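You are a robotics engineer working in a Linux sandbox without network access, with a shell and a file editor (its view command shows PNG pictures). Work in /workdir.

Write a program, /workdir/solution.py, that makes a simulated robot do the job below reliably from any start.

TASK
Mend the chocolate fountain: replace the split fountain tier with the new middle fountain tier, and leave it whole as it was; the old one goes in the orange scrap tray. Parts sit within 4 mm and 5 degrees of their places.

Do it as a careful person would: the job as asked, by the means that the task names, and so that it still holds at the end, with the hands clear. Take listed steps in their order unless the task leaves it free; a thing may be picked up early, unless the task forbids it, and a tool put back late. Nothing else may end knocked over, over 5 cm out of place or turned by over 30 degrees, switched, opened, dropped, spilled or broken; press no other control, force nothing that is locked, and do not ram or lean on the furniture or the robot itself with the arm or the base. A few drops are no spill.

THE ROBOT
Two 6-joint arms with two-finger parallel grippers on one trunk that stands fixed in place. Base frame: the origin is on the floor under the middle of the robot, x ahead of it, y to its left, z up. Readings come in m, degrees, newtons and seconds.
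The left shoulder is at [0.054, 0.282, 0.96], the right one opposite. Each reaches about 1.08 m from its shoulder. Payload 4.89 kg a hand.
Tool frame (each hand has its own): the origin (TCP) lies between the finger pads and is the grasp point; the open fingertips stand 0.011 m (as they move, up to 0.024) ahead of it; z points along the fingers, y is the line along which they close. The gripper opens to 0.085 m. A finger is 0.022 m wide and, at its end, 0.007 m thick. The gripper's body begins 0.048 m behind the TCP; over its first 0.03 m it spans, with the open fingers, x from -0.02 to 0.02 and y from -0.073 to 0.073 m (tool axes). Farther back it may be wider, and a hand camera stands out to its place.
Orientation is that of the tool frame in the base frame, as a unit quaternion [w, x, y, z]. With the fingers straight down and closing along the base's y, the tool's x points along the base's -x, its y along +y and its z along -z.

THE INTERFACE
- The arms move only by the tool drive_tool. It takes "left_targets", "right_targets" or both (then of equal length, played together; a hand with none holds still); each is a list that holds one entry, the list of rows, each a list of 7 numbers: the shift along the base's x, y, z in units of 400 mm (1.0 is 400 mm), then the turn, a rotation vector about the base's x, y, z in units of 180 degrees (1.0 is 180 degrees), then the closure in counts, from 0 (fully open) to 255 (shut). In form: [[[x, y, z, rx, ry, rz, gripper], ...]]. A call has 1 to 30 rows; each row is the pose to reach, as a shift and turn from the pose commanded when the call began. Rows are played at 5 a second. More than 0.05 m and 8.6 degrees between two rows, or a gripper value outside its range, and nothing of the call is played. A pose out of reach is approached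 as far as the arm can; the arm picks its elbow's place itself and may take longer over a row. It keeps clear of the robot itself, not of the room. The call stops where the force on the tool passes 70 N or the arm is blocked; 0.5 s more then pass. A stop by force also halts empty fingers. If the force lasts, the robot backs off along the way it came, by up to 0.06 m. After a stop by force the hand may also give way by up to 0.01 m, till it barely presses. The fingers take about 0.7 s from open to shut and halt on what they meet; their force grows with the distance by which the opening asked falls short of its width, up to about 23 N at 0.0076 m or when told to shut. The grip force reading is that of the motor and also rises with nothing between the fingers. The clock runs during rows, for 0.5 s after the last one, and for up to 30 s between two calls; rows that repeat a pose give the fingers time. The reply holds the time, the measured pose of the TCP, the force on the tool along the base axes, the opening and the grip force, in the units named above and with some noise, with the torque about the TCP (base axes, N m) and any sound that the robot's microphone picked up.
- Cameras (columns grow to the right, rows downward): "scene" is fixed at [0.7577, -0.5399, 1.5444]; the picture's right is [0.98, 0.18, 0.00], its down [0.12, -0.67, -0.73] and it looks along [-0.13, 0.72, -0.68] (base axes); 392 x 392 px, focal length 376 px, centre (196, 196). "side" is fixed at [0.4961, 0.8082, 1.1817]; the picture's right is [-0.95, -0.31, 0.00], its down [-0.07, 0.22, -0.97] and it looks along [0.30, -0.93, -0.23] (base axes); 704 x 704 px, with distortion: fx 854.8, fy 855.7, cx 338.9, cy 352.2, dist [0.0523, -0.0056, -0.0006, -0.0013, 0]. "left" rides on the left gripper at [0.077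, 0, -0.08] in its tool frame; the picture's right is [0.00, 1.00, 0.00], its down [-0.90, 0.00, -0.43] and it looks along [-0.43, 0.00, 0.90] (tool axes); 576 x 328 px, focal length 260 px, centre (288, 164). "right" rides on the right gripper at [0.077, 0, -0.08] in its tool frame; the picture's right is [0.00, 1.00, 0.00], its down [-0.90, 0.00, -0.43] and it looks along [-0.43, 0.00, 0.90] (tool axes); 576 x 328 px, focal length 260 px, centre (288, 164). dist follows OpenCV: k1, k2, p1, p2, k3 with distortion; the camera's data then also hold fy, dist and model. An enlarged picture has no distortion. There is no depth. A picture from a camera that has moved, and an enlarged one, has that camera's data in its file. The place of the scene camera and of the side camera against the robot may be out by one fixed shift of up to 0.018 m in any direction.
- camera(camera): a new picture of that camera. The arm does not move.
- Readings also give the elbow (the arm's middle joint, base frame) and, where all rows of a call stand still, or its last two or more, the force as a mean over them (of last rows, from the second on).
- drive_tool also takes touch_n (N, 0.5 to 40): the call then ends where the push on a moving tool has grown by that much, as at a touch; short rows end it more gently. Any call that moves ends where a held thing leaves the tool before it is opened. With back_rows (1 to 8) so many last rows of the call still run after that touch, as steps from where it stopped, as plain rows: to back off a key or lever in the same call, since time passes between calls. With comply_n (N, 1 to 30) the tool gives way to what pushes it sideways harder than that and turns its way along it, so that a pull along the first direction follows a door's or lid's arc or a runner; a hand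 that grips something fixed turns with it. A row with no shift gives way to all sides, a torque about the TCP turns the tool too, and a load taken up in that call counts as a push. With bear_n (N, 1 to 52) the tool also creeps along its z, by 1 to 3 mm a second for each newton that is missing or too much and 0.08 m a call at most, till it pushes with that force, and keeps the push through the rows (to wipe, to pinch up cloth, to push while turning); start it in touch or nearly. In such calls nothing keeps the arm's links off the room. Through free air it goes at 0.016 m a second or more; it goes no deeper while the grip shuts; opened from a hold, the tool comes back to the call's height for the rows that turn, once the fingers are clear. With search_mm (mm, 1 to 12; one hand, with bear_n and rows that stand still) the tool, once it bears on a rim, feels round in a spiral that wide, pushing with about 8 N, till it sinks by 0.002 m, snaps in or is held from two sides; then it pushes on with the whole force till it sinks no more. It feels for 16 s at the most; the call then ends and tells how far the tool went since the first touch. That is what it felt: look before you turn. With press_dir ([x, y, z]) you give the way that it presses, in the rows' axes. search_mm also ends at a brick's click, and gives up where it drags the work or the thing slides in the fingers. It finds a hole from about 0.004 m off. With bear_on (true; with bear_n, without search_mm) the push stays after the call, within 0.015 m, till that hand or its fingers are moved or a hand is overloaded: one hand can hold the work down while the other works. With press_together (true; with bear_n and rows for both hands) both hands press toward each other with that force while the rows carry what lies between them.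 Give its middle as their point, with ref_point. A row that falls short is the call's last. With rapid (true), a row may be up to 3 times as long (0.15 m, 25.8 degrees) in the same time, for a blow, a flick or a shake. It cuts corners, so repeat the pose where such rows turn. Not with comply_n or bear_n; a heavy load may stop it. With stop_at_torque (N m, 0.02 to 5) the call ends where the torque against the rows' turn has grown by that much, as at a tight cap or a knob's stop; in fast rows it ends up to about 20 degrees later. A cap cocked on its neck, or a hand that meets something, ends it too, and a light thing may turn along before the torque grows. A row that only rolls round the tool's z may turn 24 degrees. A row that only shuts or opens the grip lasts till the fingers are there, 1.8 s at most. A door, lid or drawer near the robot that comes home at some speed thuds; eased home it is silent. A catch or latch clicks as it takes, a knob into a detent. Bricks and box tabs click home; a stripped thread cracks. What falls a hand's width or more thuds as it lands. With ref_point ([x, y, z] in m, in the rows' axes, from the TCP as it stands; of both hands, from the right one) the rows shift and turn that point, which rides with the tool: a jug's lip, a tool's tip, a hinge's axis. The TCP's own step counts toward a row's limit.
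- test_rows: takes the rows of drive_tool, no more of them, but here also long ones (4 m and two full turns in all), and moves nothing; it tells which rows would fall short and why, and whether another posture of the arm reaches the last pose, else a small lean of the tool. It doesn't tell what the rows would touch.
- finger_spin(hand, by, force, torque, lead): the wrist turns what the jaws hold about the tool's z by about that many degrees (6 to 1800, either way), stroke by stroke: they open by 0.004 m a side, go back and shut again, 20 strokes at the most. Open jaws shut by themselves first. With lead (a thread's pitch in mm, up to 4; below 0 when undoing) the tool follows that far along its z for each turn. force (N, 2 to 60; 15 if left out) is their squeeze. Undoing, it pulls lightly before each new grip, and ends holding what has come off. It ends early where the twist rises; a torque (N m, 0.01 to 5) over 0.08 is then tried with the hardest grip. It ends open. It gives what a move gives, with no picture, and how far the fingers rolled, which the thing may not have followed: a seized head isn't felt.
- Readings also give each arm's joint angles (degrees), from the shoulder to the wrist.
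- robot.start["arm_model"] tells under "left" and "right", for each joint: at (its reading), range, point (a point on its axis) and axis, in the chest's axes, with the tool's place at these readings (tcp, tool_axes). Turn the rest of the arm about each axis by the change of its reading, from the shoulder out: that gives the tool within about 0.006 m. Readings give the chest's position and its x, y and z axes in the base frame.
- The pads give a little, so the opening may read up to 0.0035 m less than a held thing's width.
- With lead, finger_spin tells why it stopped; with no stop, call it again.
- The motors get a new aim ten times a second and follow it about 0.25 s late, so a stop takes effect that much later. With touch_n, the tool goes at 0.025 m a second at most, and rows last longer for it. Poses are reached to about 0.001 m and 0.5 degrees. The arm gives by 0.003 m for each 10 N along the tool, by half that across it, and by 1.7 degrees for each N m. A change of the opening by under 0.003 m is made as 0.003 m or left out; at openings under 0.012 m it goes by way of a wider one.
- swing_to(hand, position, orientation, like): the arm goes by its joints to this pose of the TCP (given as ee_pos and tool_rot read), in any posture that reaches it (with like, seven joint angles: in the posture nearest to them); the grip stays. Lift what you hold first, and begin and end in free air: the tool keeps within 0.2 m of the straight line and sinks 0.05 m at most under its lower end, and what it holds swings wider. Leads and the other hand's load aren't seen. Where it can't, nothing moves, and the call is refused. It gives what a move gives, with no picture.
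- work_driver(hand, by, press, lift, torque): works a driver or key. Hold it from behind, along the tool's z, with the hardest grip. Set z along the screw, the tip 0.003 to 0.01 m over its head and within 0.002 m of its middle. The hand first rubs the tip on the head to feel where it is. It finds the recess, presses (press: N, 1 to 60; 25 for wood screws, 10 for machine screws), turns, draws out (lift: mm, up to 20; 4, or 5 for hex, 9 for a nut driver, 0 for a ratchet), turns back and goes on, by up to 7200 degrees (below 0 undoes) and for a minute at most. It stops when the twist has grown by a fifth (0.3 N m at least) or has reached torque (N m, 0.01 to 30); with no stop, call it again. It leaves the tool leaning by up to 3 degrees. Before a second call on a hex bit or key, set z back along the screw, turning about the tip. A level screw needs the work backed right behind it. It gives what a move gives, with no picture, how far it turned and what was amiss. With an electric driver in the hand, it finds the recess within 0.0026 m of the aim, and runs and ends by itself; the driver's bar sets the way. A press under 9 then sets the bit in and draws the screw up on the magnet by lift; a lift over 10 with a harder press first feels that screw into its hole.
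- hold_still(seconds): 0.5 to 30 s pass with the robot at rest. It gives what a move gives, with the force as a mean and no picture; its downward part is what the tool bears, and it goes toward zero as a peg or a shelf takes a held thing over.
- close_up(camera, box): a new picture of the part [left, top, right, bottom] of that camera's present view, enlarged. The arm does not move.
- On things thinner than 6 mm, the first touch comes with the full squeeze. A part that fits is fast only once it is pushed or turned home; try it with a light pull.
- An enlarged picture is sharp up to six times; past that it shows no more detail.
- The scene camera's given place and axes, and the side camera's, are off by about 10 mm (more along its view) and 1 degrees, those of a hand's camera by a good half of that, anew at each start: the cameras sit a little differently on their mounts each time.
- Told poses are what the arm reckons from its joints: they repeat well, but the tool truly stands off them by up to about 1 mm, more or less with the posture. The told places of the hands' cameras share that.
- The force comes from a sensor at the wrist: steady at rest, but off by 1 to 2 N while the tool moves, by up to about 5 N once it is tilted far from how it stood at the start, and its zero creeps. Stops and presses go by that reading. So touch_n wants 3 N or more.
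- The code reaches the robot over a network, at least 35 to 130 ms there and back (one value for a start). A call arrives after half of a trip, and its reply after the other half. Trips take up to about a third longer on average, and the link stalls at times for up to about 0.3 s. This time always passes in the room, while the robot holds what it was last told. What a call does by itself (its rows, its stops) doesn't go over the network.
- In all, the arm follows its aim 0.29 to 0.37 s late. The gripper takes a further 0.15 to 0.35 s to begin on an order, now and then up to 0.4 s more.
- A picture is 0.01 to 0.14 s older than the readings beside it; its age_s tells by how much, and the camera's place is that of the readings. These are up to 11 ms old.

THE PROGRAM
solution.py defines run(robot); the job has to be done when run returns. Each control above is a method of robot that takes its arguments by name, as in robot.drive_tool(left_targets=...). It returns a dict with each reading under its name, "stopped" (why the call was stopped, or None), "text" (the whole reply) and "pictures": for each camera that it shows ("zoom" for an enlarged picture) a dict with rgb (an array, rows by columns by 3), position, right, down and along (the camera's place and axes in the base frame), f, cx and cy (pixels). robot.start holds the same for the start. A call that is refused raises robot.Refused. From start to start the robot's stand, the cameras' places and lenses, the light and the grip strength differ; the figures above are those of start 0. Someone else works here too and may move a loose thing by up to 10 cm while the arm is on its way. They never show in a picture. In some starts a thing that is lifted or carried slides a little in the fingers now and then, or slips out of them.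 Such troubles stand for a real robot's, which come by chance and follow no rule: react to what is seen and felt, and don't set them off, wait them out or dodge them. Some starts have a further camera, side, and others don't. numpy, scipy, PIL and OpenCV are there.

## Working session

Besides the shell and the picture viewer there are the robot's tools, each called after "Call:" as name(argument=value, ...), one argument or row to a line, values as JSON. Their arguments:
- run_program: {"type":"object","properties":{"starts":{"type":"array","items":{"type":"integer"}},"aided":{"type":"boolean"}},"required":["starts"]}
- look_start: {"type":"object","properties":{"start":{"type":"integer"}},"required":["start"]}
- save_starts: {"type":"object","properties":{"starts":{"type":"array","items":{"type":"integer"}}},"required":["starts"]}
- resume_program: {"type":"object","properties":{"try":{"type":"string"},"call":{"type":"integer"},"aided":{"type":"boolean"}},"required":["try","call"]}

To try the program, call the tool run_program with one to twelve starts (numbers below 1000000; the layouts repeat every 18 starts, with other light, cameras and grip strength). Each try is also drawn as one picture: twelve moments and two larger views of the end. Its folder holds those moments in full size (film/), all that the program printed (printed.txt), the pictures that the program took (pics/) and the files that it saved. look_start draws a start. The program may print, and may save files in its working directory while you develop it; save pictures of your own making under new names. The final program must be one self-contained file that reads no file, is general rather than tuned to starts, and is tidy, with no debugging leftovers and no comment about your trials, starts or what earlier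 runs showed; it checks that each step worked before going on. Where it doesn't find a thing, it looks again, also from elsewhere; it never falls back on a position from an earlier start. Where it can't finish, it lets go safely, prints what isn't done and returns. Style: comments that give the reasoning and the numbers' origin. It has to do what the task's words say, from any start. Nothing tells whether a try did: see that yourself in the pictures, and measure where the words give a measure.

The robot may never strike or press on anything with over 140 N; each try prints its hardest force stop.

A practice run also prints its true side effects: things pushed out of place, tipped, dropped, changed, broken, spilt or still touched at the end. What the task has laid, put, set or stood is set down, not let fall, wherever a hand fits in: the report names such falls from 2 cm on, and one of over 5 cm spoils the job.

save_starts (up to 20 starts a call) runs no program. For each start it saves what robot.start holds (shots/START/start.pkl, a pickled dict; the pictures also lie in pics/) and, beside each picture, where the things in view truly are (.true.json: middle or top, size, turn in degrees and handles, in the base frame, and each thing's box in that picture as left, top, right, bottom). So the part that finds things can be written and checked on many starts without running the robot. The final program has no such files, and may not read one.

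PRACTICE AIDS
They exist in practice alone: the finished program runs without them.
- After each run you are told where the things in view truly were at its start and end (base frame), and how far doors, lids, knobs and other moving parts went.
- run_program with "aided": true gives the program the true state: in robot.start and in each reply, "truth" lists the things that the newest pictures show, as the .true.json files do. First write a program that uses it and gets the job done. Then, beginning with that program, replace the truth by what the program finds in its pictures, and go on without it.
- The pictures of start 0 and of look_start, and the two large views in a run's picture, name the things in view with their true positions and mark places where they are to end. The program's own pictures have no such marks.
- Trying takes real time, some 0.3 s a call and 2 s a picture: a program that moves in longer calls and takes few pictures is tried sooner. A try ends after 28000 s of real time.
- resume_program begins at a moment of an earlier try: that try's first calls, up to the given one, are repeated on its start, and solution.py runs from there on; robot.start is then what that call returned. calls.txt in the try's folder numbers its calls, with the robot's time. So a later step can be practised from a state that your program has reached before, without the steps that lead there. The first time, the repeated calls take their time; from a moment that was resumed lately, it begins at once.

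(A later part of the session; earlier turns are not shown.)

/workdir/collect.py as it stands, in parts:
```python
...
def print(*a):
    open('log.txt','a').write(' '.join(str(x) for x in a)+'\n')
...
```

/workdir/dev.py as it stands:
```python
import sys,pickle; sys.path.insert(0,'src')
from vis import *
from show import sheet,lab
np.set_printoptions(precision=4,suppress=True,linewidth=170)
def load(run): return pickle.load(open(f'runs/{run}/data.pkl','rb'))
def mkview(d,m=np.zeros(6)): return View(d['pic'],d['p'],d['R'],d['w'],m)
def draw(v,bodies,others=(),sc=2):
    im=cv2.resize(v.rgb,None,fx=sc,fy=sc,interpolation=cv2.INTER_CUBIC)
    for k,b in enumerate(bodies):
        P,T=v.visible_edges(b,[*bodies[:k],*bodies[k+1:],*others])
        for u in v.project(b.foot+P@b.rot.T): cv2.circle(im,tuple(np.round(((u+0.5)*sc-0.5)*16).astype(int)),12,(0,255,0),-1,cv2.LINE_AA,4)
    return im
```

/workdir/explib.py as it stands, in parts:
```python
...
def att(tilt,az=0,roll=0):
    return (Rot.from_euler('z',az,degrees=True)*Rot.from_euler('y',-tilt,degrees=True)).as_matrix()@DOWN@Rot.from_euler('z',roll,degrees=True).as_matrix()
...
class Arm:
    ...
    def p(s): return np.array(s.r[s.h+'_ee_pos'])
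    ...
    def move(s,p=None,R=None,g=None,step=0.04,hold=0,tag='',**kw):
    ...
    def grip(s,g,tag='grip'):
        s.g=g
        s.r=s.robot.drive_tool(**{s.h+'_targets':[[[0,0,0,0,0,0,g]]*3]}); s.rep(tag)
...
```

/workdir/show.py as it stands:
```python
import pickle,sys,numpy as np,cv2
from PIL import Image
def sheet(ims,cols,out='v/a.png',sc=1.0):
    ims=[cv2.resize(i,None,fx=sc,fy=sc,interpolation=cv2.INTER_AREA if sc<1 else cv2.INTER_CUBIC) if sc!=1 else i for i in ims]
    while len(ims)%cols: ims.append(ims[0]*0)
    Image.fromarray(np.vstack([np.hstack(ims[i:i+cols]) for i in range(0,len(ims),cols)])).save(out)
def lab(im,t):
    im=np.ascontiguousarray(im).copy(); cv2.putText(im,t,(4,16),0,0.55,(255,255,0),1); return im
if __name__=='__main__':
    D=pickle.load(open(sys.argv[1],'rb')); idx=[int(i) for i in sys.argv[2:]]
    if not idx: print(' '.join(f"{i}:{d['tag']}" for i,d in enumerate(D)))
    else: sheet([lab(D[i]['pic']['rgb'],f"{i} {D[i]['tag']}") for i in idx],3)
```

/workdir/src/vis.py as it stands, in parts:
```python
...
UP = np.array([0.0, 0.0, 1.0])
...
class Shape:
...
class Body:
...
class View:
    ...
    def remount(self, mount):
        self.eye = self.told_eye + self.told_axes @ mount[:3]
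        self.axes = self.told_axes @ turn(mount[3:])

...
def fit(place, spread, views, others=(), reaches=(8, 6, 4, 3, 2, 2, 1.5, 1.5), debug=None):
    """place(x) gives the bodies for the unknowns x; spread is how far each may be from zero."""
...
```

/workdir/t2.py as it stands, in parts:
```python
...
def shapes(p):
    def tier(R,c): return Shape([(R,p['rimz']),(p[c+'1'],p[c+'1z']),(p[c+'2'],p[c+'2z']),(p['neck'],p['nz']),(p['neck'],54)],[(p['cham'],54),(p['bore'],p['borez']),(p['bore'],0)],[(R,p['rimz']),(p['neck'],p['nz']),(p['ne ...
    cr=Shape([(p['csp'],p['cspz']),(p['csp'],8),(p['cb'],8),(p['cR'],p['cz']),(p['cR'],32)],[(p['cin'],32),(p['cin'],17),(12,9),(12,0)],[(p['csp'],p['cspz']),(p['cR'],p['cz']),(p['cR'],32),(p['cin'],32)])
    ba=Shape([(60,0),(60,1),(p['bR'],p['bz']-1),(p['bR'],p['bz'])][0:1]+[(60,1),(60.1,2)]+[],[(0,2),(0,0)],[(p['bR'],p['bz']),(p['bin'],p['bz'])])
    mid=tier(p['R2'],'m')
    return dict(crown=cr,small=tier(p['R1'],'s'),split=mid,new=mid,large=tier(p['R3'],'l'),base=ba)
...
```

View /workdir/v/a.png

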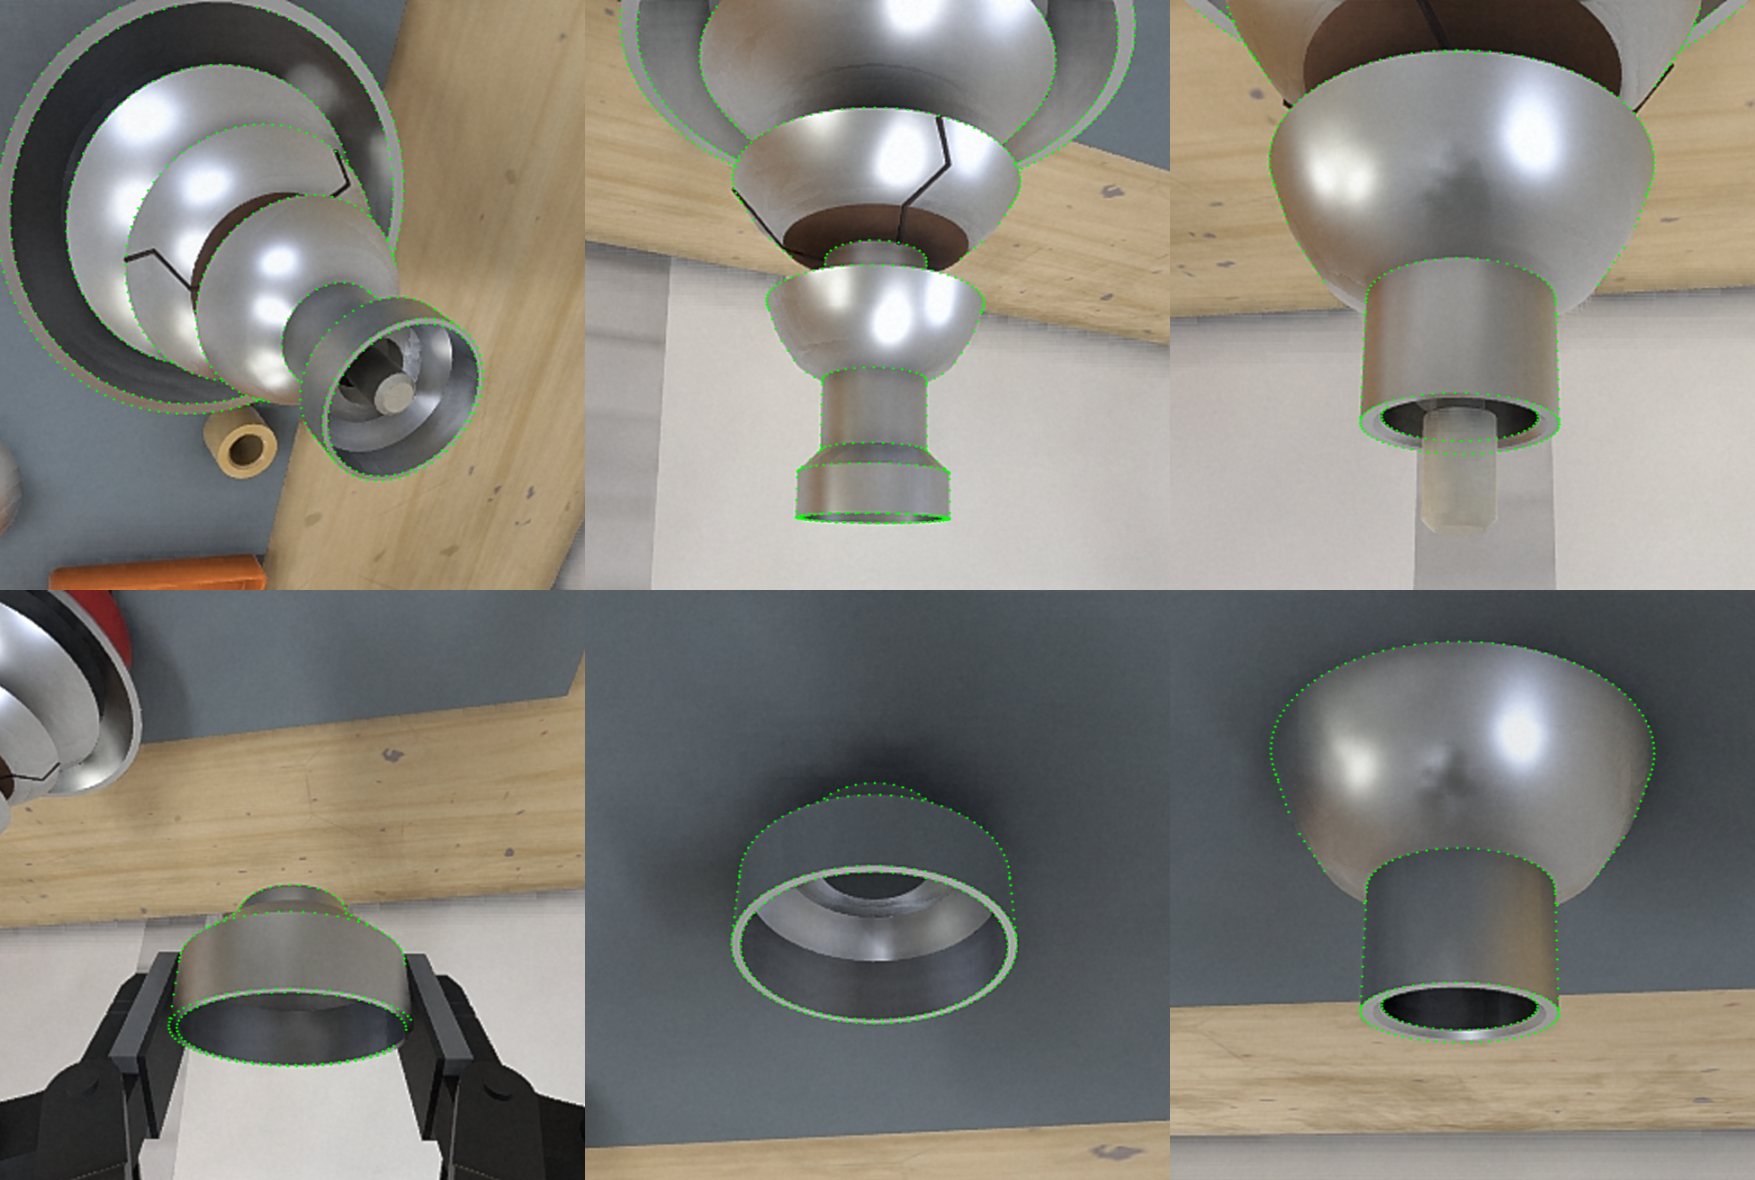

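```bash
cd /workdir; cat > src/shapes.py <<'EOF'


def tier_shape(rim):
    dome = [(19 + share * (rim - 19), z) for share, z in ((1, 0), (0.8, 11), (0.45, 22), (0, 28))]
    return Shape(dome + [(19, 54)], [(16.7, 54), (15, 52.4), (15, 20), (12, 8), (12, 0)],
                 [(rim, 0), (19, 28), (19, 54), (15, 52.4)])


SMALL, MIDDLE, LARGE = tier_shape(40), tier_shape(54), tier_shape(68)
CROWN = Shape([(13.2, 0), (14, 1.5), (14, 8), (18.6, 8), (27, 16), (27, 32)],
              [(25.3, 32), (25.3, 17), (12, 9), (12, 0)], [(13.2, 0), (27, 16), (27, 32), (25.3, 32)])
BASE = Shape([(70, 0), (66, 50), (66, 51), (96, 89), (96, 90)], [(90, 90), (64, 60), (0, 60), (0, 0)], [(96, 90), (90, 90)])
AUGER = Shape([(10.5, 0), (10.5, 170), (7, 171), (7, 190), (5, 192)], [(0, 192), (0, 0)], [(5, 192)])
SEAT = {BASE: 0.0, AUGER: 0.066, LARGE: 0.092, MIDDLE: 0.138, SMALL: 0.184, CROWN: 0.230}
EOF
cat >> dev.py <<'EOF'
exec(open('src/shapes.py').read())
def stack(F,shapes=None): return [Body(s,F+UP*SEAT[s]) for s in (shapes or (BASE,LARGE,MIDDLE,SMALL,CROWN))]
EOF
cat > t3.py <<'EOF'
from dev import *
for run in ('006_start0','006_start1','006_start2','006_start3','006_start4','006_start6'):
    D=load(run); F=np.array(D[0]['truth']['large']['centre'])*[1,1,0]+UP*.749
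    for idx in ((2,4,6,8,10,12),(2,4,6,12),(2,8,10,12)):
        V=[mkview(D[i]) for i in idx]
        def pl(x):
            for v in V: v.remount(x[:6])
            return stack(F+x[6:])
        x,B=fit(pl,[.006]*3+[.012]*3+[.02]*3,V,reaches=(16,12,8,6,4,3,3,2,2,2))
        m=x[:6]
        print(run,'t',(x[:3]*1e3).round(1),'r',np.degrees(x[3:6]).round(2),'F',(x[6:]*1e3).round(1),end=' | ')
        for i in (2,4,6,8,10,12,13):
            v=mkview(D[i],m)
            y,_=fit(lambda y:stack(F+y),[.005]*3,[v]); print(*(y*1e3).round(1),end=', ')
        print()
EOF
time python3 t3.py
```

```text
006_start0 t [-0.   2.1  1.3] r [ 0.43  0.08 -0.32] F [ 0.4 -1.3  1.3] | 0.3 -1.3 1.4, 0.2 -1.3 1.3, 0.3 -1.4 1.3, 0.6 -1.3 1.2, 0.3 -1.2 1.3, 0.6 -1.3 1.1, 0.5 -1.1 1.1, 
006_start0 t [-0.   2.1  1.1] r [ 0.43  0.08 -0.33] F [ 0.3 -1.3  1.4] | 0.2 -1.2 1.5, 0.2 -1.3 1.5, 0.3 -1.4 1.5, 0.5 -1.4 1.3, 0.2 -1.1 1.4, 0.5 -1.3 1.3, 0.4 -1.1 1.2, 
006_start0 t [0.1 2.5 1.2] r [ 0.45  0.07 -0.32] F [ 0.6 -1.2  1.6] | 0.5 -1.2 1.7, 0.3 -1.6 1.6, 0.3 -1.1 1.5, 0.6 -1.2 1.6, 0.4 -1.1 1.7, 0.8 -1.3 1.5, 0.7 -1.0 1.5, 
006_start1 t [-3.2 -1.   1.3] r [ 0.19  0.73 -1.02] F [-0.5 -1.2  0.6] | -0.6 -1.2 0.7, -0.5 -1.2 0.4, -0.6 -1.2 0.7, -0.2 -1.2 0.3, -0.6 -1.1 0.8, -0.2 -1.1 0.4, -0.5 -1.5 0.3, 
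006_start1 t [-3.2  0.  -0.3] r [ 0.22  0.74 -1.04] F [-1.3 -1.   2.2] | -1.4 -1.1 2.4, -1.2 -1.1 2.1, -1.4 -1.1 2.5, -1.6 -1.9 1.4, -1.9 -0.3 1.9, -1.1 -1.0 2.1, -1.4 -1.3 2.0, 
006_start1 t [-3.8 -0.5  1.3] r [ 0.19  0.8  -1.05] F [-0.4 -1.6  1. ] | -0.5 -1.6 1.1, -0.7 -1.6 0.4, -0.3 -1.0 1.2, -0.1 -1.6 0.7, -0.8 -1.4 1.3, -0.1 -1.6 0.8, -0.4 -2.0 0.7, 
006_start2 t [-2.3 -0.9 -2.8] r [ 1.73 -0.1   0.3 ] F [  3.1   0.2 -13.7] | -1.3 1.7 4.3, 0.4 2.8 4.4, -0.7 0.2 3.4, -1.8 -0.2 2.8, -1.6 3.2 3.1, 1.2 0.6 4.1, 2.9 -0.4 0.7, 
006_start2 t [-2.4  4.3 -8.6] r [ 1.97 -0.06  0.23] F [ 0.4  0.6 -6.2] | -3.6 2.1 9.6, -2.3 2.7 10.7, -3.5 1.1 9.9, -6.9 -2.5 8.0, -6.3 6.4 8.3, 0.7 0.6 -1.8, 0.5 0.4 -1.2, 
006_start2 t [-3.  -6.7  0.1] r [ 1.54 -0.02  0.51] F [  1.1   0.1 -18.5] | -1.7 2.0 -1.7, 2.2 5.3 -0.7, 0.0 -2.3 -1.6, 0.3 0.9 -2.6, 0.6 2.2 -2.3, 2.0 -0.3 -2.1, 1.5 -0.0 -1.5, 
006_start3 t [ 3.4 -6.7  6.5] r [-0.47 -0.12  0.15] F [ 0.5 -0.6  0. ] | 0.5 -0.5 0.0, 0.5 -0.6 0.1, 0.6 -0.6 0.1, 0.3 -0.5 -0.0, 0.2 -0.6 -0.1, 0.7 -0.6 -0.1, 0.7 -0.5 -0.3, 
006_start3 t [ 3.5 -5.5  4.8] r [-0.41 -0.13  0.18] F [-0.3 -0.4  1.9] | -0.3 -0.3 1.9, -0.4 -0.5 2.0, -0.3 -0.5 2.0, -1.2 -1.2 1.2, -1.2 0.3 1.2, -0.1 -0.5 1.8, -0.1 -0.4 1.6, 
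006_start3 t [ 3.9 -7.9  6.8] r [-0.48 -0.17  0.19] F [ 0.2 -0.2 -1.1] | 0.0 -0.2 -1.0, 0.8 0.4 -0.6, 0.3 -1.3 -0.9, 0.2 -0.2 -1.2, 0.4 -0.4 -1.2, 0.3 -0.3 -1.1, 0.3 -0.1 -1.4, 
006_start4 t [ 3.  -6.4 -2.9] r [-0.38 -0.44 -0.11] F [-0.4 -1.4  0.2] | -0.6 -1.4 0.1, -0.4 -1.4 0.3, -0.3 -1.3 0.1, -0.4 -1.1 0.1, -1.0 -1.1 0.2, -0.2 -1.4 0.0, -0.5 -1.3 -0.1, 
006_start4 t [ 3.  -6.4 -2.8] r [-0.37 -0.47 -0.06] F [-0.3 -1.4 -0. ] | -0.6 -1.4 0.0, -0.3 -1.4 0.2, -0.2 -1.3 -0.0, -0.4 -1.0 -0.0, -0.9 -1.2 0.2, -0.2 -1.4 -0.1, -0.4 -1.3 -0.2, 
006_start4 t [ 3.  -7.2 -3. ] r [-0.42 -0.43 -0.12] F [-0.8 -1.2 -0.4] | -0.9 -1.3 -0.4, -0.2 -0.9 0.0, -0.5 -1.7 -0.2, -0.6 -1.0 -0.5, -1.0 -1.0 -0.3, -0.6 -1.3 -0.5, -0.9 -1.2 -0.7, 
006_start6 t [-0.9  4.  -2.3] r [-0.49  0.21 -0.65] F [0.1 0.4 0.2] | 0.2 0.5 0.1, -0.0 0.5 0.3, 0.1 0.4 0.1, -0.1 0.5 0.2, 0.2 0.3 0.0, 0.1 0.4 0.2, 0.1 0.6 -0.0, 
006_start6 t [-0.9  4.4 -2.8] r [-0.47  0.22 -0.67] F [-0.2  0.5  0.7] | -0.1 0.6 0.7, -0.3 0.5 0.8, -0.2 0.4 0.7, -0.5 0.3 0.6, -0.2 0.6 0.3, -0.1 0.4 0.7, -0.1 0.6 0.5, 
006_start6 t [-0.5  3.5 -2.3] r [-0.49  0.13 -0.6 ] F [-0.1  0.6 -0.3] | -0.1 0.6 -0.3, -0.0 0.9 0.1, 0.0 0.0 -0.3, -0.1 0.6 -0.3, 0.2 0.5 -0.5, -0.1 0.6 -0.3, -0.1 0.8 -0.5, 
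real	0m36.953s
user	0m37.044s
sys	0m0.100s
```

```bash
cd /workdir; cat explib.py > solution.py; cat >> solution.py <<'EOF'
def print(*a):
    open('log.txt','a').write(' '.join(str(x) for x in a)+'\n')
Z=np.array([0,0,1.])
NAMES=dict(crown='fountain crown',small='small fountain tier',split='split fountain tier',new='middle fountain tier',auger='fountain auger',tray='orange scrap tray',large='large fountain tier')
def run(robot):
    L=Arm(robot,'left'); Rr=Arm(robot,'right')
    rng=np.random.default_rng(int(L.p[0]*1e4+L.p[1]*1e7))
    last={}; data=[]
    def T(r):
        d={t['name']:t for t in r['truth']}
        for k,n in NAMES.items():
            if n in d: last[k]=d[n]
    def C(k): return np.array(last[k].get('centre',last[k].get('top')))
    def shot(tag):
        L.move(hold=1)
        r=robot.camera(camera='left'); T(r); p=r['pictures']['left']
        data.append(dict(tag=tag,pic=p,p=L.p,R=L.R,w=L.r['left_width'],truth=dict(last),J=L.r['left_joint angles']))
    L.rep=Rr.rep=lambda tag='':None
    T(robot.start); F=C('large')*[1,1,0]
    Rr.move([0.40,-0.42,1.22])
    for k,tilt,top,h in (('crown',30,.015,.031),('small',45,.024,.051),('split',45,.024,.051)):
        R=att(tilt,-8); zt=R[:,2]; g=C(k)+Z*top-zt*0.003
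        L.move(g-zt*0.09+Z*0.05,R); L.move(g-zt*0.06,R); L.move(g,R,step=0.02); L.grip(255)
        L.move([*L.p[:2],1.017+h],R,step=0.03)
        sg=-1 if k=='split' else 1
        back=rng.random()<0.5; n=int(rng.integers(0,4)); 
        if back: L.move(L.p+[0,sg*0.16,0],R)
        if L.r['left_width']<0.02: print('real slip',k)
        d=sg*(-1 if back else 1); off=rng.uniform(0.3,1)
        ys=[min(0.16,0.04*(i+off)) for i in range(5)]+[0.16]*2
        L.r=robot.drive_tool(left_targets=[[[0,d*y/0.4,0,0,0,0,255 if i<n else 0] for i,y in enumerate(ys)]]); L.g=0
        robot.hold_still(seconds=2)
        L.move(F+[-0.2,0,1.16],att(12,-8)); shot('drop_'+k)
        T(robot.camera(camera='scene'))
        c=C(k); print(k,'in ' if back else 'out',n,round(off,1),'at',np.round((c-F-Z*.749)*1e3),'r',round(np.linalg.norm((c-F)[:2])*1e3),'tilt',last[k]['tilt'],'auger',last['auger']['tilt'])
        if np.linalg.norm((c-F)[:2])<0.05: break
    pickle.dump(data,open('data.pkl','wb'))
EOF
cp solution.py drops.py
```

```text
(no output)
```

Call:
run_program(
  starts=[0,1,2,3,4,5,6,8,11,12,13,14],
  aided=true,
)

```text
start 0: the program ran to its end; ended at 55 s after 36 calls; force stops 0; side effects: wk tier split was dropped, not set down; picture: runs/007_start0/film.png
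truly, at the start (base frame, m): large fountain tier middle [0.84, 0.22, 0.868], turned -90.0 degrees; middle fountain tier middle [0.725, 0.02, 0.776], turned -90.0 degrees; small fountain tier middle [0.84, 0.22, 0.96], turned -90.0 degrees; fountain auger middle [0.84, 0.22, 0.911], turned -90.0 degrees; fountain crown middle [0.84, 0.22, 0.995], turned -90.0 degrees; split fountain tier middle [0.84, 0.22, 0.914], turned -90.0 degrees; orange scrap tray top [0.875, -0.115, 0.753], turned -90.0 degrees
truly, at the end (base frame, m): large fountain tier middle [0.84, 0.221, 0.868], turned -90.0 degrees; middle fountain tier middle [0.725, 0.02, 0.776], turned -90.0 degrees; small fountain tier middle [0.798, 0.436, 0.776], turned -21.0 degrees; fountain auger middle [0.839, 0.22, 0.911], turned -93.0 degrees; fountain crown middle [0.841, 0.364, 0.765], turned -91.0 degrees; split fountain tier middle [0.843, 0.118, 0.78], turned 45.0 degrees; orange scrap tray top [0.875, -0.115, 0.753], turned -90.0 degrees; chocolate fountain base middle [0.84, 0.22, 0.799], turned -90.0 degrees; fountain kit board middle [0.8, 0.22, 0.759], turned -90.0 degrees

start 1: the program ran to its end; ended at 54 s after 36 calls; force stops 0; side effects: wk tier split was dropped, not set down; picture: runs/007_start1/film.png
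truly, at the start (base frame, m): large fountain tier middle [0.84, 0.12, 0.868], turned -90.0 degrees; middle fountain tier middle [0.725, -0.08, 0.776], turned -90.0 degrees; small fountain tier middle [0.84, 0.12, 0.96], turned -90.0 degrees; fountain auger middle [0.84, 0.12, 0.911], turned -90.0 degrees; fountain crown middle [0.84, 0.12, 0.995], turned -90.0 degrees; split fountain tier middle [0.84, 0.12, 0.914], turned -90.0 degrees; orange scrap tray top [0.875, -0.215, 0.753], turned -90.0 degrees
truly, at the end (base frame, m): large fountain tier middle [0.84, 0.119, 0.868], turned -91.0 degrees; middle fountain tier middle [0.725, -0.08, 0.776], turned -90.0 degrees; small fountain tier middle [0.889, 0.327, 0.776], turned 6.0 degrees; fountain auger middle [0.843, 0.113, 0.911], turned -80.0 degrees; fountain crown middle [0.807, 0.192, 0.855], turned -132.0 degrees; split fountain tier middle [0.832, -0.099, 0.776], turned -72.0 degrees; orange scrap tray top [0.877, -0.226, 0.753], turned -89.0 degrees; chocolate fountain base middle [0.84, 0.12, 0.799], turned -90.0 degrees; fountain kit board middle [0.8, 0.12, 0.759], turned -90.0 degrees

start 2: the program ran to its end; ended at 56 s after 35 calls; force stops 0; side effects: wk tier split was dropped, not set down; wk crown was dropped, not set down; wk tier small was dropped, not set down; picture: runs/007_start2/film.png
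truly, at the start (base frame, m): large fountain tier middle [0.84, 0.17, 0.868], turned -90.0 degrees; middle fountain tier middle [0.725, -0.03, 0.776], turned -90.0 degrees; small fountain tier middle [0.84, 0.17, 0.96], turned -90.0 degrees; fountain auger middle [0.84, 0.17, 0.911], turned -90.0 degrees; fountain crown middle [0.84, 0.17, 0.995], turned -90.0 degrees; split fountain tier middle [0.84, 0.17, 0.914], turned -90.0 degrees; orange scrap tray top [0.875, -0.165, 0.753], turned -90.0 degrees
truly, at the end (base frame, m): large fountain tier middle [0.84, 0.169, 0.868], turned -90.0 degrees; middle fountain tier middle [0.725, -0.03, 0.776], turned -90.0 degrees; small fountain tier middle [0.803, 0.414, 0.776], turned -1.0 degrees; fountain auger middle [0.84, 0.17, 0.911], turned -87.0 degrees; fountain crown middle [0.824, 0.301, 0.765], turned -178.0 degrees; split fountain tier middle [0.847, -0.042, 0.779], turned 90.0 degrees; orange scrap tray top [0.875, -0.165, 0.753], turned -90.0 degrees; chocolate fountain base middle [0.84, 0.17, 0.799], turned -90.0 degrees; fountain kit board middle [0.8, 0.17, 0.759], turned -90.0 degrees

start 3: the program ran to its end; ended at 20 s after 13 calls; force stops 0; side effects: none; picture: runs/007_start3/film.png
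truly, at the start (base frame, m): large fountain tier middle [0.84, 0.22, 0.868], turned -90.0 degrees; middle fountain tier middle [0.725, 0.02, 0.776], turned -90.0 degrees; small fountain tier middle [0.84, 0.22, 0.96], turned -90.0 degrees; fountain auger middle [0.84, 0.22, 0.911], turned -90.0 degrees; fountain crown middle [0.84, 0.22, 0.995], turned -90.0 degrees; split fountain tier middle [0.84, 0.22, 0.914], turned -90.0 degrees; orange scrap tray top [0.875, -0.115, 0.753], turned -90.0 degrees
truly, at the end (base frame, m): large fountain tier middle [0.84, 0.22, 0.868], turned -90.0 degrees; middle fountain tier middle [0.725, 0.02, 0.776], turned -90.0 degrees; small fountain tier middle [0.84, 0.22, 0.96], turned -90.0 degrees; fountain auger middle [0.84, 0.221, 0.911], turned -90.0 degrees; fountain crown middle [0.84, 0.221, 0.995], turned -79.0 degrees; split fountain tier middle [0.84, 0.22, 0.914], turned -90.0 degrees; orange scrap tray top [0.875, -0.115, 0.753], turned -90.0 degrees; chocolate fountain base middle [0.84, 0.22, 0.799], turned -90.0 degrees; fountain kit board middle [0.8, 0.22, 0.759], turned -90.0 degrees

start 4: the program ran to its end; ended at 54 s after 35 calls; force stops 0; side effects: wk tier split was dropped, not set down; wk crown was dropped, not set down; wk tier small was dropped, not set down; picture: runs/007_start4/film.png
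truly, at the start (base frame, m): large fountain tier middle [0.84, 0.12, 0.868], turned -90.0 degrees; middle fountain tier middle [0.725, -0.08, 0.776], turned -90.0 degrees; small fountain tier middle [0.84, 0.12, 0.96], turned -90.0 degrees; fountain auger middle [0.84, 0.12, 0.911], turned -90.0 degrees; fountain crown middle [0.84, 0.12, 0.995], turned -90.0 degrees; split fountain tier middle [0.84, 0.12, 0.914], turned -90.0 degrees; orange scrap tray top [0.875, -0.215, 0.753], turned -90.0 degrees
truly, at the end (base frame, m): large fountain tier middle [0.84, 0.119, 0.868], turned -90.0 degrees; middle fountain tier middle [0.725, -0.08, 0.776], turned -90.0 degrees; small fountain tier middle [1.226, 0.471, 0.767], turned 47.0 degrees; fountain auger middle [0.84, 0.12, 0.911], turned -88.0 degrees; fountain crown middle [0.819, 0.196, 0.856], turned -103.0 degrees; split fountain tier middle [0.913, -0.114, 0.779], turned 153.0 degrees; orange scrap tray top [0.876, -0.222, 0.753], turned -91.0 degrees; chocolate fountain base middle [0.84, 0.12, 0.799], turned -90.0 degrees; fountain kit board middle [0.8, 0.12, 0.759], turned -90.0 degrees

start 5: the program ran to its end; ended at 50 s after 34 calls; force stops 0; side effects: wk tier split was dropped, not set down; picture: runs/007_start5/film.png
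truly, at the start (base frame, m): large fountain tier middle [0.84, 0.17, 0.868], turned -90.0 degrees; middle fountain tier middle [0.725, -0.03, 0.776], turned -90.0 degrees; small fountain tier middle [0.84, 0.17, 0.96], turned -90.0 degrees; fountain auger middle [0.84, 0.17, 0.911], turned -90.0 degrees; fountain crown middle [0.84, 0.17, 0.995], turned -90.0 degrees; split fountain tier middle [0.84, 0.17, 0.914], turned -90.0 degrees; orange scrap tray top [0.875, -0.165, 0.753], turned -90.0 degrees
truly, at the end (base frame, m): large fountain tier middle [0.84, 0.169, 0.868], turned -90.0 degrees; middle fountain tier middle [0.725, -0.03, 0.776], turned -90.0 degrees; small fountain tier middle [0.833, 0.468, 0.776], turned -58.0 degrees; fountain auger middle [0.841, 0.168, 0.911], turned -93.0 degrees; fountain crown middle [0.815, 0.296, 0.765], turned 144.0 degrees; split fountain tier middle [0.847, -0.021, 0.776], turned -94.0 degrees; orange scrap tray top [0.875, -0.166, 0.753], turned -90.0 degrees; chocolate fountain base middle [0.84, 0.17, 0.799], turned -90.0 degrees; fountain kit board middle [0.8, 0.17, 0.759], turned -90.0 degrees

start 6: the program ran to its end; ended at 58 s after 37 calls; force stops 0; side effects: wk tier split was dropped, not set down; picture: runs/007_start6/film.png
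truly, at the start (base frame, m): large fountain tier middle [0.84, 0.22, 0.868], turned -90.0 degrees; middle fountain tier middle [0.725, 0.02, 0.776], turned -90.0 degrees; small fountain tier middle [0.84, 0.22, 0.96], turned -90.0 degrees; fountain auger middle [0.84, 0.22, 0.911], turned -90.0 degrees; fountain crown middle [0.84, 0.22, 0.995], turned -90.0 degrees; split fountain tier middle [0.84, 0.22, 0.914], turned -90.0 degrees; orange scrap tray top [0.875, -0.115, 0.753], turned -90.0 degrees
truly, at the end (base frame, m): large fountain tier middle [0.84, 0.219, 0.868], turned -89.0 degrees; middle fountain tier middle [0.724, 0.02, 0.776], turned -90.0 degrees; small fountain tier middle [0.8, 0.392, 0.776], turned 15.0 degrees; fountain auger middle [0.842, 0.212, 0.911], turned -57.0 degrees; fountain crown middle [0.904, 0.463, 0.765], turned 51.0 degrees; split fountain tier middle [0.793, 0.024, 0.8], turned -159.0 degrees; orange scrap tray top [0.875, -0.115, 0.753], turned -90.0 degrees; chocolate fountain base middle [0.84, 0.22, 0.799], turned -90.0 degrees; fountain kit board middle [0.8, 0.22, 0.759], turned -90.0 degrees

start 8: the program ran to its end; ended at 20 s after 13 calls; force stops 0; side effects: none; picture: runs/007_start8/film.png
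truly, at the start (base frame, m): large fountain tier middle [0.84, 0.17, 0.868], turned -90.0 degrees; middle fountain tier middle [0.725, -0.03, 0.776], turned -90.0 degrees; small fountain tier middle [0.84, 0.17, 0.96], turned -90.0 degrees; fountain auger middle [0.84, 0.17, 0.911], turned -90.0 degrees; fountain crown middle [0.84, 0.17, 0.995], turned -90.0 degrees; split fountain tier middle [0.84, 0.17, 0.914], turned -90.0 degrees; orange scrap tray top [0.875, -0.165, 0.753], turned -90.0 degrees
truly, at the end (base frame, m): large fountain tier middle [0.84, 0.17, 0.868], turned -90.0 degrees; middle fountain tier middle [0.725, -0.03, 0.776], turned -90.0 degrees; small fountain tier middle [0.84, 0.17, 0.96], turned -90.0 degrees; fountain auger middle [0.84, 0.17, 0.911], turned -89.0 degrees; fountain crown middle [0.84, 0.17, 0.995], turned -80.0 degrees; split fountain tier middle [0.84, 0.17, 0.914], turned -90.0 degrees; orange scrap tray top [0.875, -0.165, 0.753], turned -90.0 degrees; chocolate fountain base middle [0.84, 0.17, 0.799], turned -90.0 degrees; fountain kit board middle [0.8, 0.17, 0.759], turned -90.0 degrees

start 11: the program ran to its end; ended at 51 s after 35 calls; force stops 0; side effects: wk tier split was dropped, not set down; picture: runs/007_start11/film.png
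truly, at the start (base frame, m): large fountain tier middle [0.84, 0.17, 0.868], turned -90.0 degrees; middle fountain tier middle [0.725, -0.03, 0.776], turned -90.0 degrees; small fountain tier middle [0.84, 0.17, 0.96], turned -90.0 degrees; fountain auger middle [0.84, 0.17, 0.911], turned -90.0 degrees; fountain crown middle [0.84, 0.17, 0.995], turned -90.0 degrees; split fountain tier middle [0.84, 0.17, 0.914], turned -90.0 degrees; orange scrap tray top [0.875, -0.165, 0.753], turned -90.0 degrees
truly, at the end (base frame, m): large fountain tier middle [0.84, 0.17, 0.868], turned -90.0 degrees; middle fountain tier middle [0.725, -0.03, 0.776], turned -90.0 degrees; small fountain tier middle [0.969, 0.387, 0.772], turned 48.0 degrees; fountain auger middle [0.84, 0.17, 0.911], turned -90.0 degrees; fountain crown middle [0.823, 0.292, 0.769], turned -163.0 degrees; split fountain tier middle [0.832, -0.039, 0.779], turned 64.0 degrees; orange scrap tray top [0.875, -0.165, 0.753], turned -90.0 degrees; chocolate fountain base middle [0.84, 0.17, 0.799], turned -90.0 degrees; fountain kit board middle [0.8, 0.17, 0.759], turned -90.0 degrees

start 12: the program ran to its end; ended at 52 s after 34 calls; force stops 0; side effects: wk tier split was dropped, not set down; picture: runs/007_start12/film.png
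truly, at the start (base frame, m): large fountain tier middle [0.84, 0.22, 0.868], turned -90.0 degrees; middle fountain tier middle [0.725, 0.02, 0.776], turned -90.0 degrees; small fountain tier middle [0.84, 0.22, 0.96], turned -90.0 degrees; fountain auger middle [0.84, 0.22, 0.911], turned -90.0 degrees; fountain crown middle [0.84, 0.22, 0.995], turned -90.0 degrees; split fountain tier middle [0.84, 0.22, 0.914], turned -90.0 degrees; orange scrap tray top [0.875, -0.115, 0.753], turned -90.0 degrees
truly, at the end (base frame, m): large fountain tier middle [0.84, 0.219, 0.868], turned -91.0 degrees; middle fountain tier middle [0.725, 0.02, 0.776], turned -90.0 degrees; small fountain tier middle [0.892, 0.415, 0.776], turned 140.0 degrees; fountain auger middle [0.84, 0.221, 0.911], turned -91.0 degrees; fountain crown middle [0.844, 0.67, 0.76], turned -19.0 degrees; split fountain tier middle [0.844, 0.03, 0.779], turned 73.0 degrees; orange scrap tray top [0.875, -0.115, 0.753], turned -90.0 degrees; chocolate fountain base middle [0.84, 0.22, 0.799], turned -90.0 degrees; fountain kit board middle [0.8, 0.22, 0.759], turned -90.0 degrees

start 13: the program ran to its end; ended at 55 s after 36 calls; force stops 0; side effects: wk tier split was dropped, not set down; picture: runs/007_start13/film.png
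truly, at the start (base frame, m): large fountain tier middle [0.84, 0.12, 0.868], turned -90.0 degrees; middle fountain tier middle [0.725, -0.08, 0.776], turned -90.0 degrees; small fountain tier middle [0.84, 0.12, 0.96], turned -90.0 degrees; fountain auger middle [0.84, 0.12, 0.911], turned -90.0 degrees; fountain crown middle [0.84, 0.12, 0.995], turned -90.0 degrees; split fountain tier middle [0.84, 0.12, 0.914], turned -90.0 degrees; orange scrap tray top [0.875, -0.215, 0.753], turned -90.0 degrees
truly, at the end (base frame, m): large fountain tier middle [0.84, 0.121, 0.868], turned -90.0 degrees; middle fountain tier middle [0.725, -0.08, 0.776], turned -90.0 degrees; small fountain tier middle [0.887, 0.393, 0.776], turned -104.0 degrees; fountain auger middle [0.841, 0.114, 0.911], turned -91.0 degrees; fountain crown middle [0.881, 0.579, 0.756], turned 84.0 degrees; split fountain tier middle [0.801, -0.09, 0.789], turned -127.0 degrees; orange scrap tray top [0.878, -0.226, 0.753], turned -87.0 degrees; chocolate fountain base middle [0.84, 0.12, 0.799], turned -90.0 degrees; fountain kit board middle [0.8, 0.12, 0.759], turned -90.0 degrees

start 14: the program ran to its end; ended at 58 s after 36 calls; force stops 0; side effects: wk tier split was dropped, not set down; picture: runs/007_start14/film.png
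truly, at the start (base frame, m): large fountain tier middle [0.84, 0.17, 0.868], turned -90.0 degrees; middle fountain tier middle [0.725, -0.03, 0.776], turned -90.0 degrees; small fountain tier middle [0.84, 0.17, 0.96], turned -90.0 degrees; fountain auger middle [0.84, 0.17, 0.911], turned -90.0 degrees; fountain crown middle [0.84, 0.17, 0.995], turned -90.0 degrees; split fountain tier middle [0.84, 0.17, 0.914], turned -90.0 degrees; orange scrap tray top [0.875, -0.165, 0.753], turned -90.0 degrees
truly, at the end (base frame, m): large fountain tier middle [0.84, 0.169, 0.868], turned -90.0 degrees; middle fountain tier middle [0.725, -0.03, 0.776], turned -90.0 degrees; small fountain tier middle [0.974, 0.4, 0.772], turned 54.0 degrees; fountain auger middle [0.84, 0.168, 0.911], turned -97.0 degrees; fountain crown middle [0.776, 0.279, 0.769], turned -119.0 degrees; split fountain tier middle [0.84, 0.169, 0.914], turned -92.0 degrees; orange scrap tray top [0.875, -0.165, 0.753], turned -90.0 degrees; chocolate fountain base middle [0.84, 0.17, 0.799], turned -90.0 degrees; fountain kit board middle [0.8, 0.17, 0.759], turned -90.0 degrees
```

```bash
cd /workdir; for k in crown small split real; do grep -H "^$k" runs/007*/log.txt | sed 's/runs.007_start//; s/.log.txt//'; done; python3 - <<'EOF'
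from dev import *
sheet([lab(load(f'007_start{s}')[-1]['pic']['rgb'],str(s)) for s in (0,1,4,6,11,13)],3)
EOF
```

```text
0:crown out 2 0.9 at [  1. 144.  16.] r 144 tilt 0 auger 0
1:crown in  1 0.9 at [-26.  69. 107.] r 74 tilt 40 auger 0
11:crown out 3 0.3 at [-17. 122.  20.] r 123 tilt 51 auger 0
12:crown out 2 1.0 at [  4. 450.  11.] r 450 tilt 51 auger 0
13:crown out 2 0.7 at [ 41. 459.   7.] r 461 tilt 180 auger 0
14:crown in  1 0.9 at [-64. 109.  20.] r 126 tilt 51 auger 0
2:crown out 2 0.7 at [-16. 132.  16.] r 133 tilt 0 auger 0
3:crown in  3 0.5 at [  0.   1. 246.] r 1 tilt 0 auger 0
4:crown out 0 0.4 at [-17.  78. 107.] r 80 tilt 39 auger 0
5:crown out 0 1.0 at [-15. 137.  16.] r 138 tilt 180 auger 0
6:crown in  3 0.6 at [ 64. 243.  16.] r 251 tilt 0 auger 0
8:crown in  3 0.8 at [  0.   0. 246.] r 0 tilt 0 auger 0
0:small in  2 0.7 at [-42. 216.  27.] r 220 tilt 0 auger 2
1:small in  1 0.6 at [ 49. 207.  27.] r 213 tilt 111 auger 0
11:small out 2 0.9 at [129. 217.  23.] r 252 tilt 102 auger 0
12:small out 1 0.9 at [ 52. 195.  27.] r 202 tilt 112 auger 0
13:small in  3 0.7 at [ 47. 273.  27.] r 277 tilt 0 auger 0
14:small in  1 0.8 at [134. 230.  23.] r 266 tilt 102 auger 1
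2:small out 1 0.3 at [-37. 244.  27.] r 247 tilt 0 auger 0
4:small in  2 0.7 at [386. 351.  18.] r 522 tilt 111 auger 0
5:small out 2 0.4 at [ -7. 298.  27.] r 298 tilt 110 auger 0
6:small in  2 0.4 at [-40. 172.  27.] r 177 tilt 110 auger 4
0:split in  2 0.7 at [   3. -102.   31.] r 102 tilt 123 auger 2
1:split out 0 0.8 at [  -8. -219.   27.] r 219 tilt 0 auger 6
11:split in  2 0.3 at [  -8. -209.   30.] r 209 tilt 122 auger 0
12:split out 2 0.6 at [   4. -190.   30.] r 190 tilt 122 auger 0
13:split in  3 0.9 at [ -39. -210.   40.] r 214 tilt 15 auger 6
14:split out 0 0.3 at [  0.  -1. 165.] r 1 tilt 0 auger 0
2:split in  0 0.9 at [   7. -212.   30.] r 212 tilt 122 auger 0
4:split out 2 0.8 at [  73. -234.   30.] r 245 tilt 123 auger 0
5:split out 0 0.7 at [   7. -191.   27.] r 191 tilt 0 auger 3
6:split in  3 0.7 at [ -47. -196.   51.] r 202 tilt 32 auger 7
```

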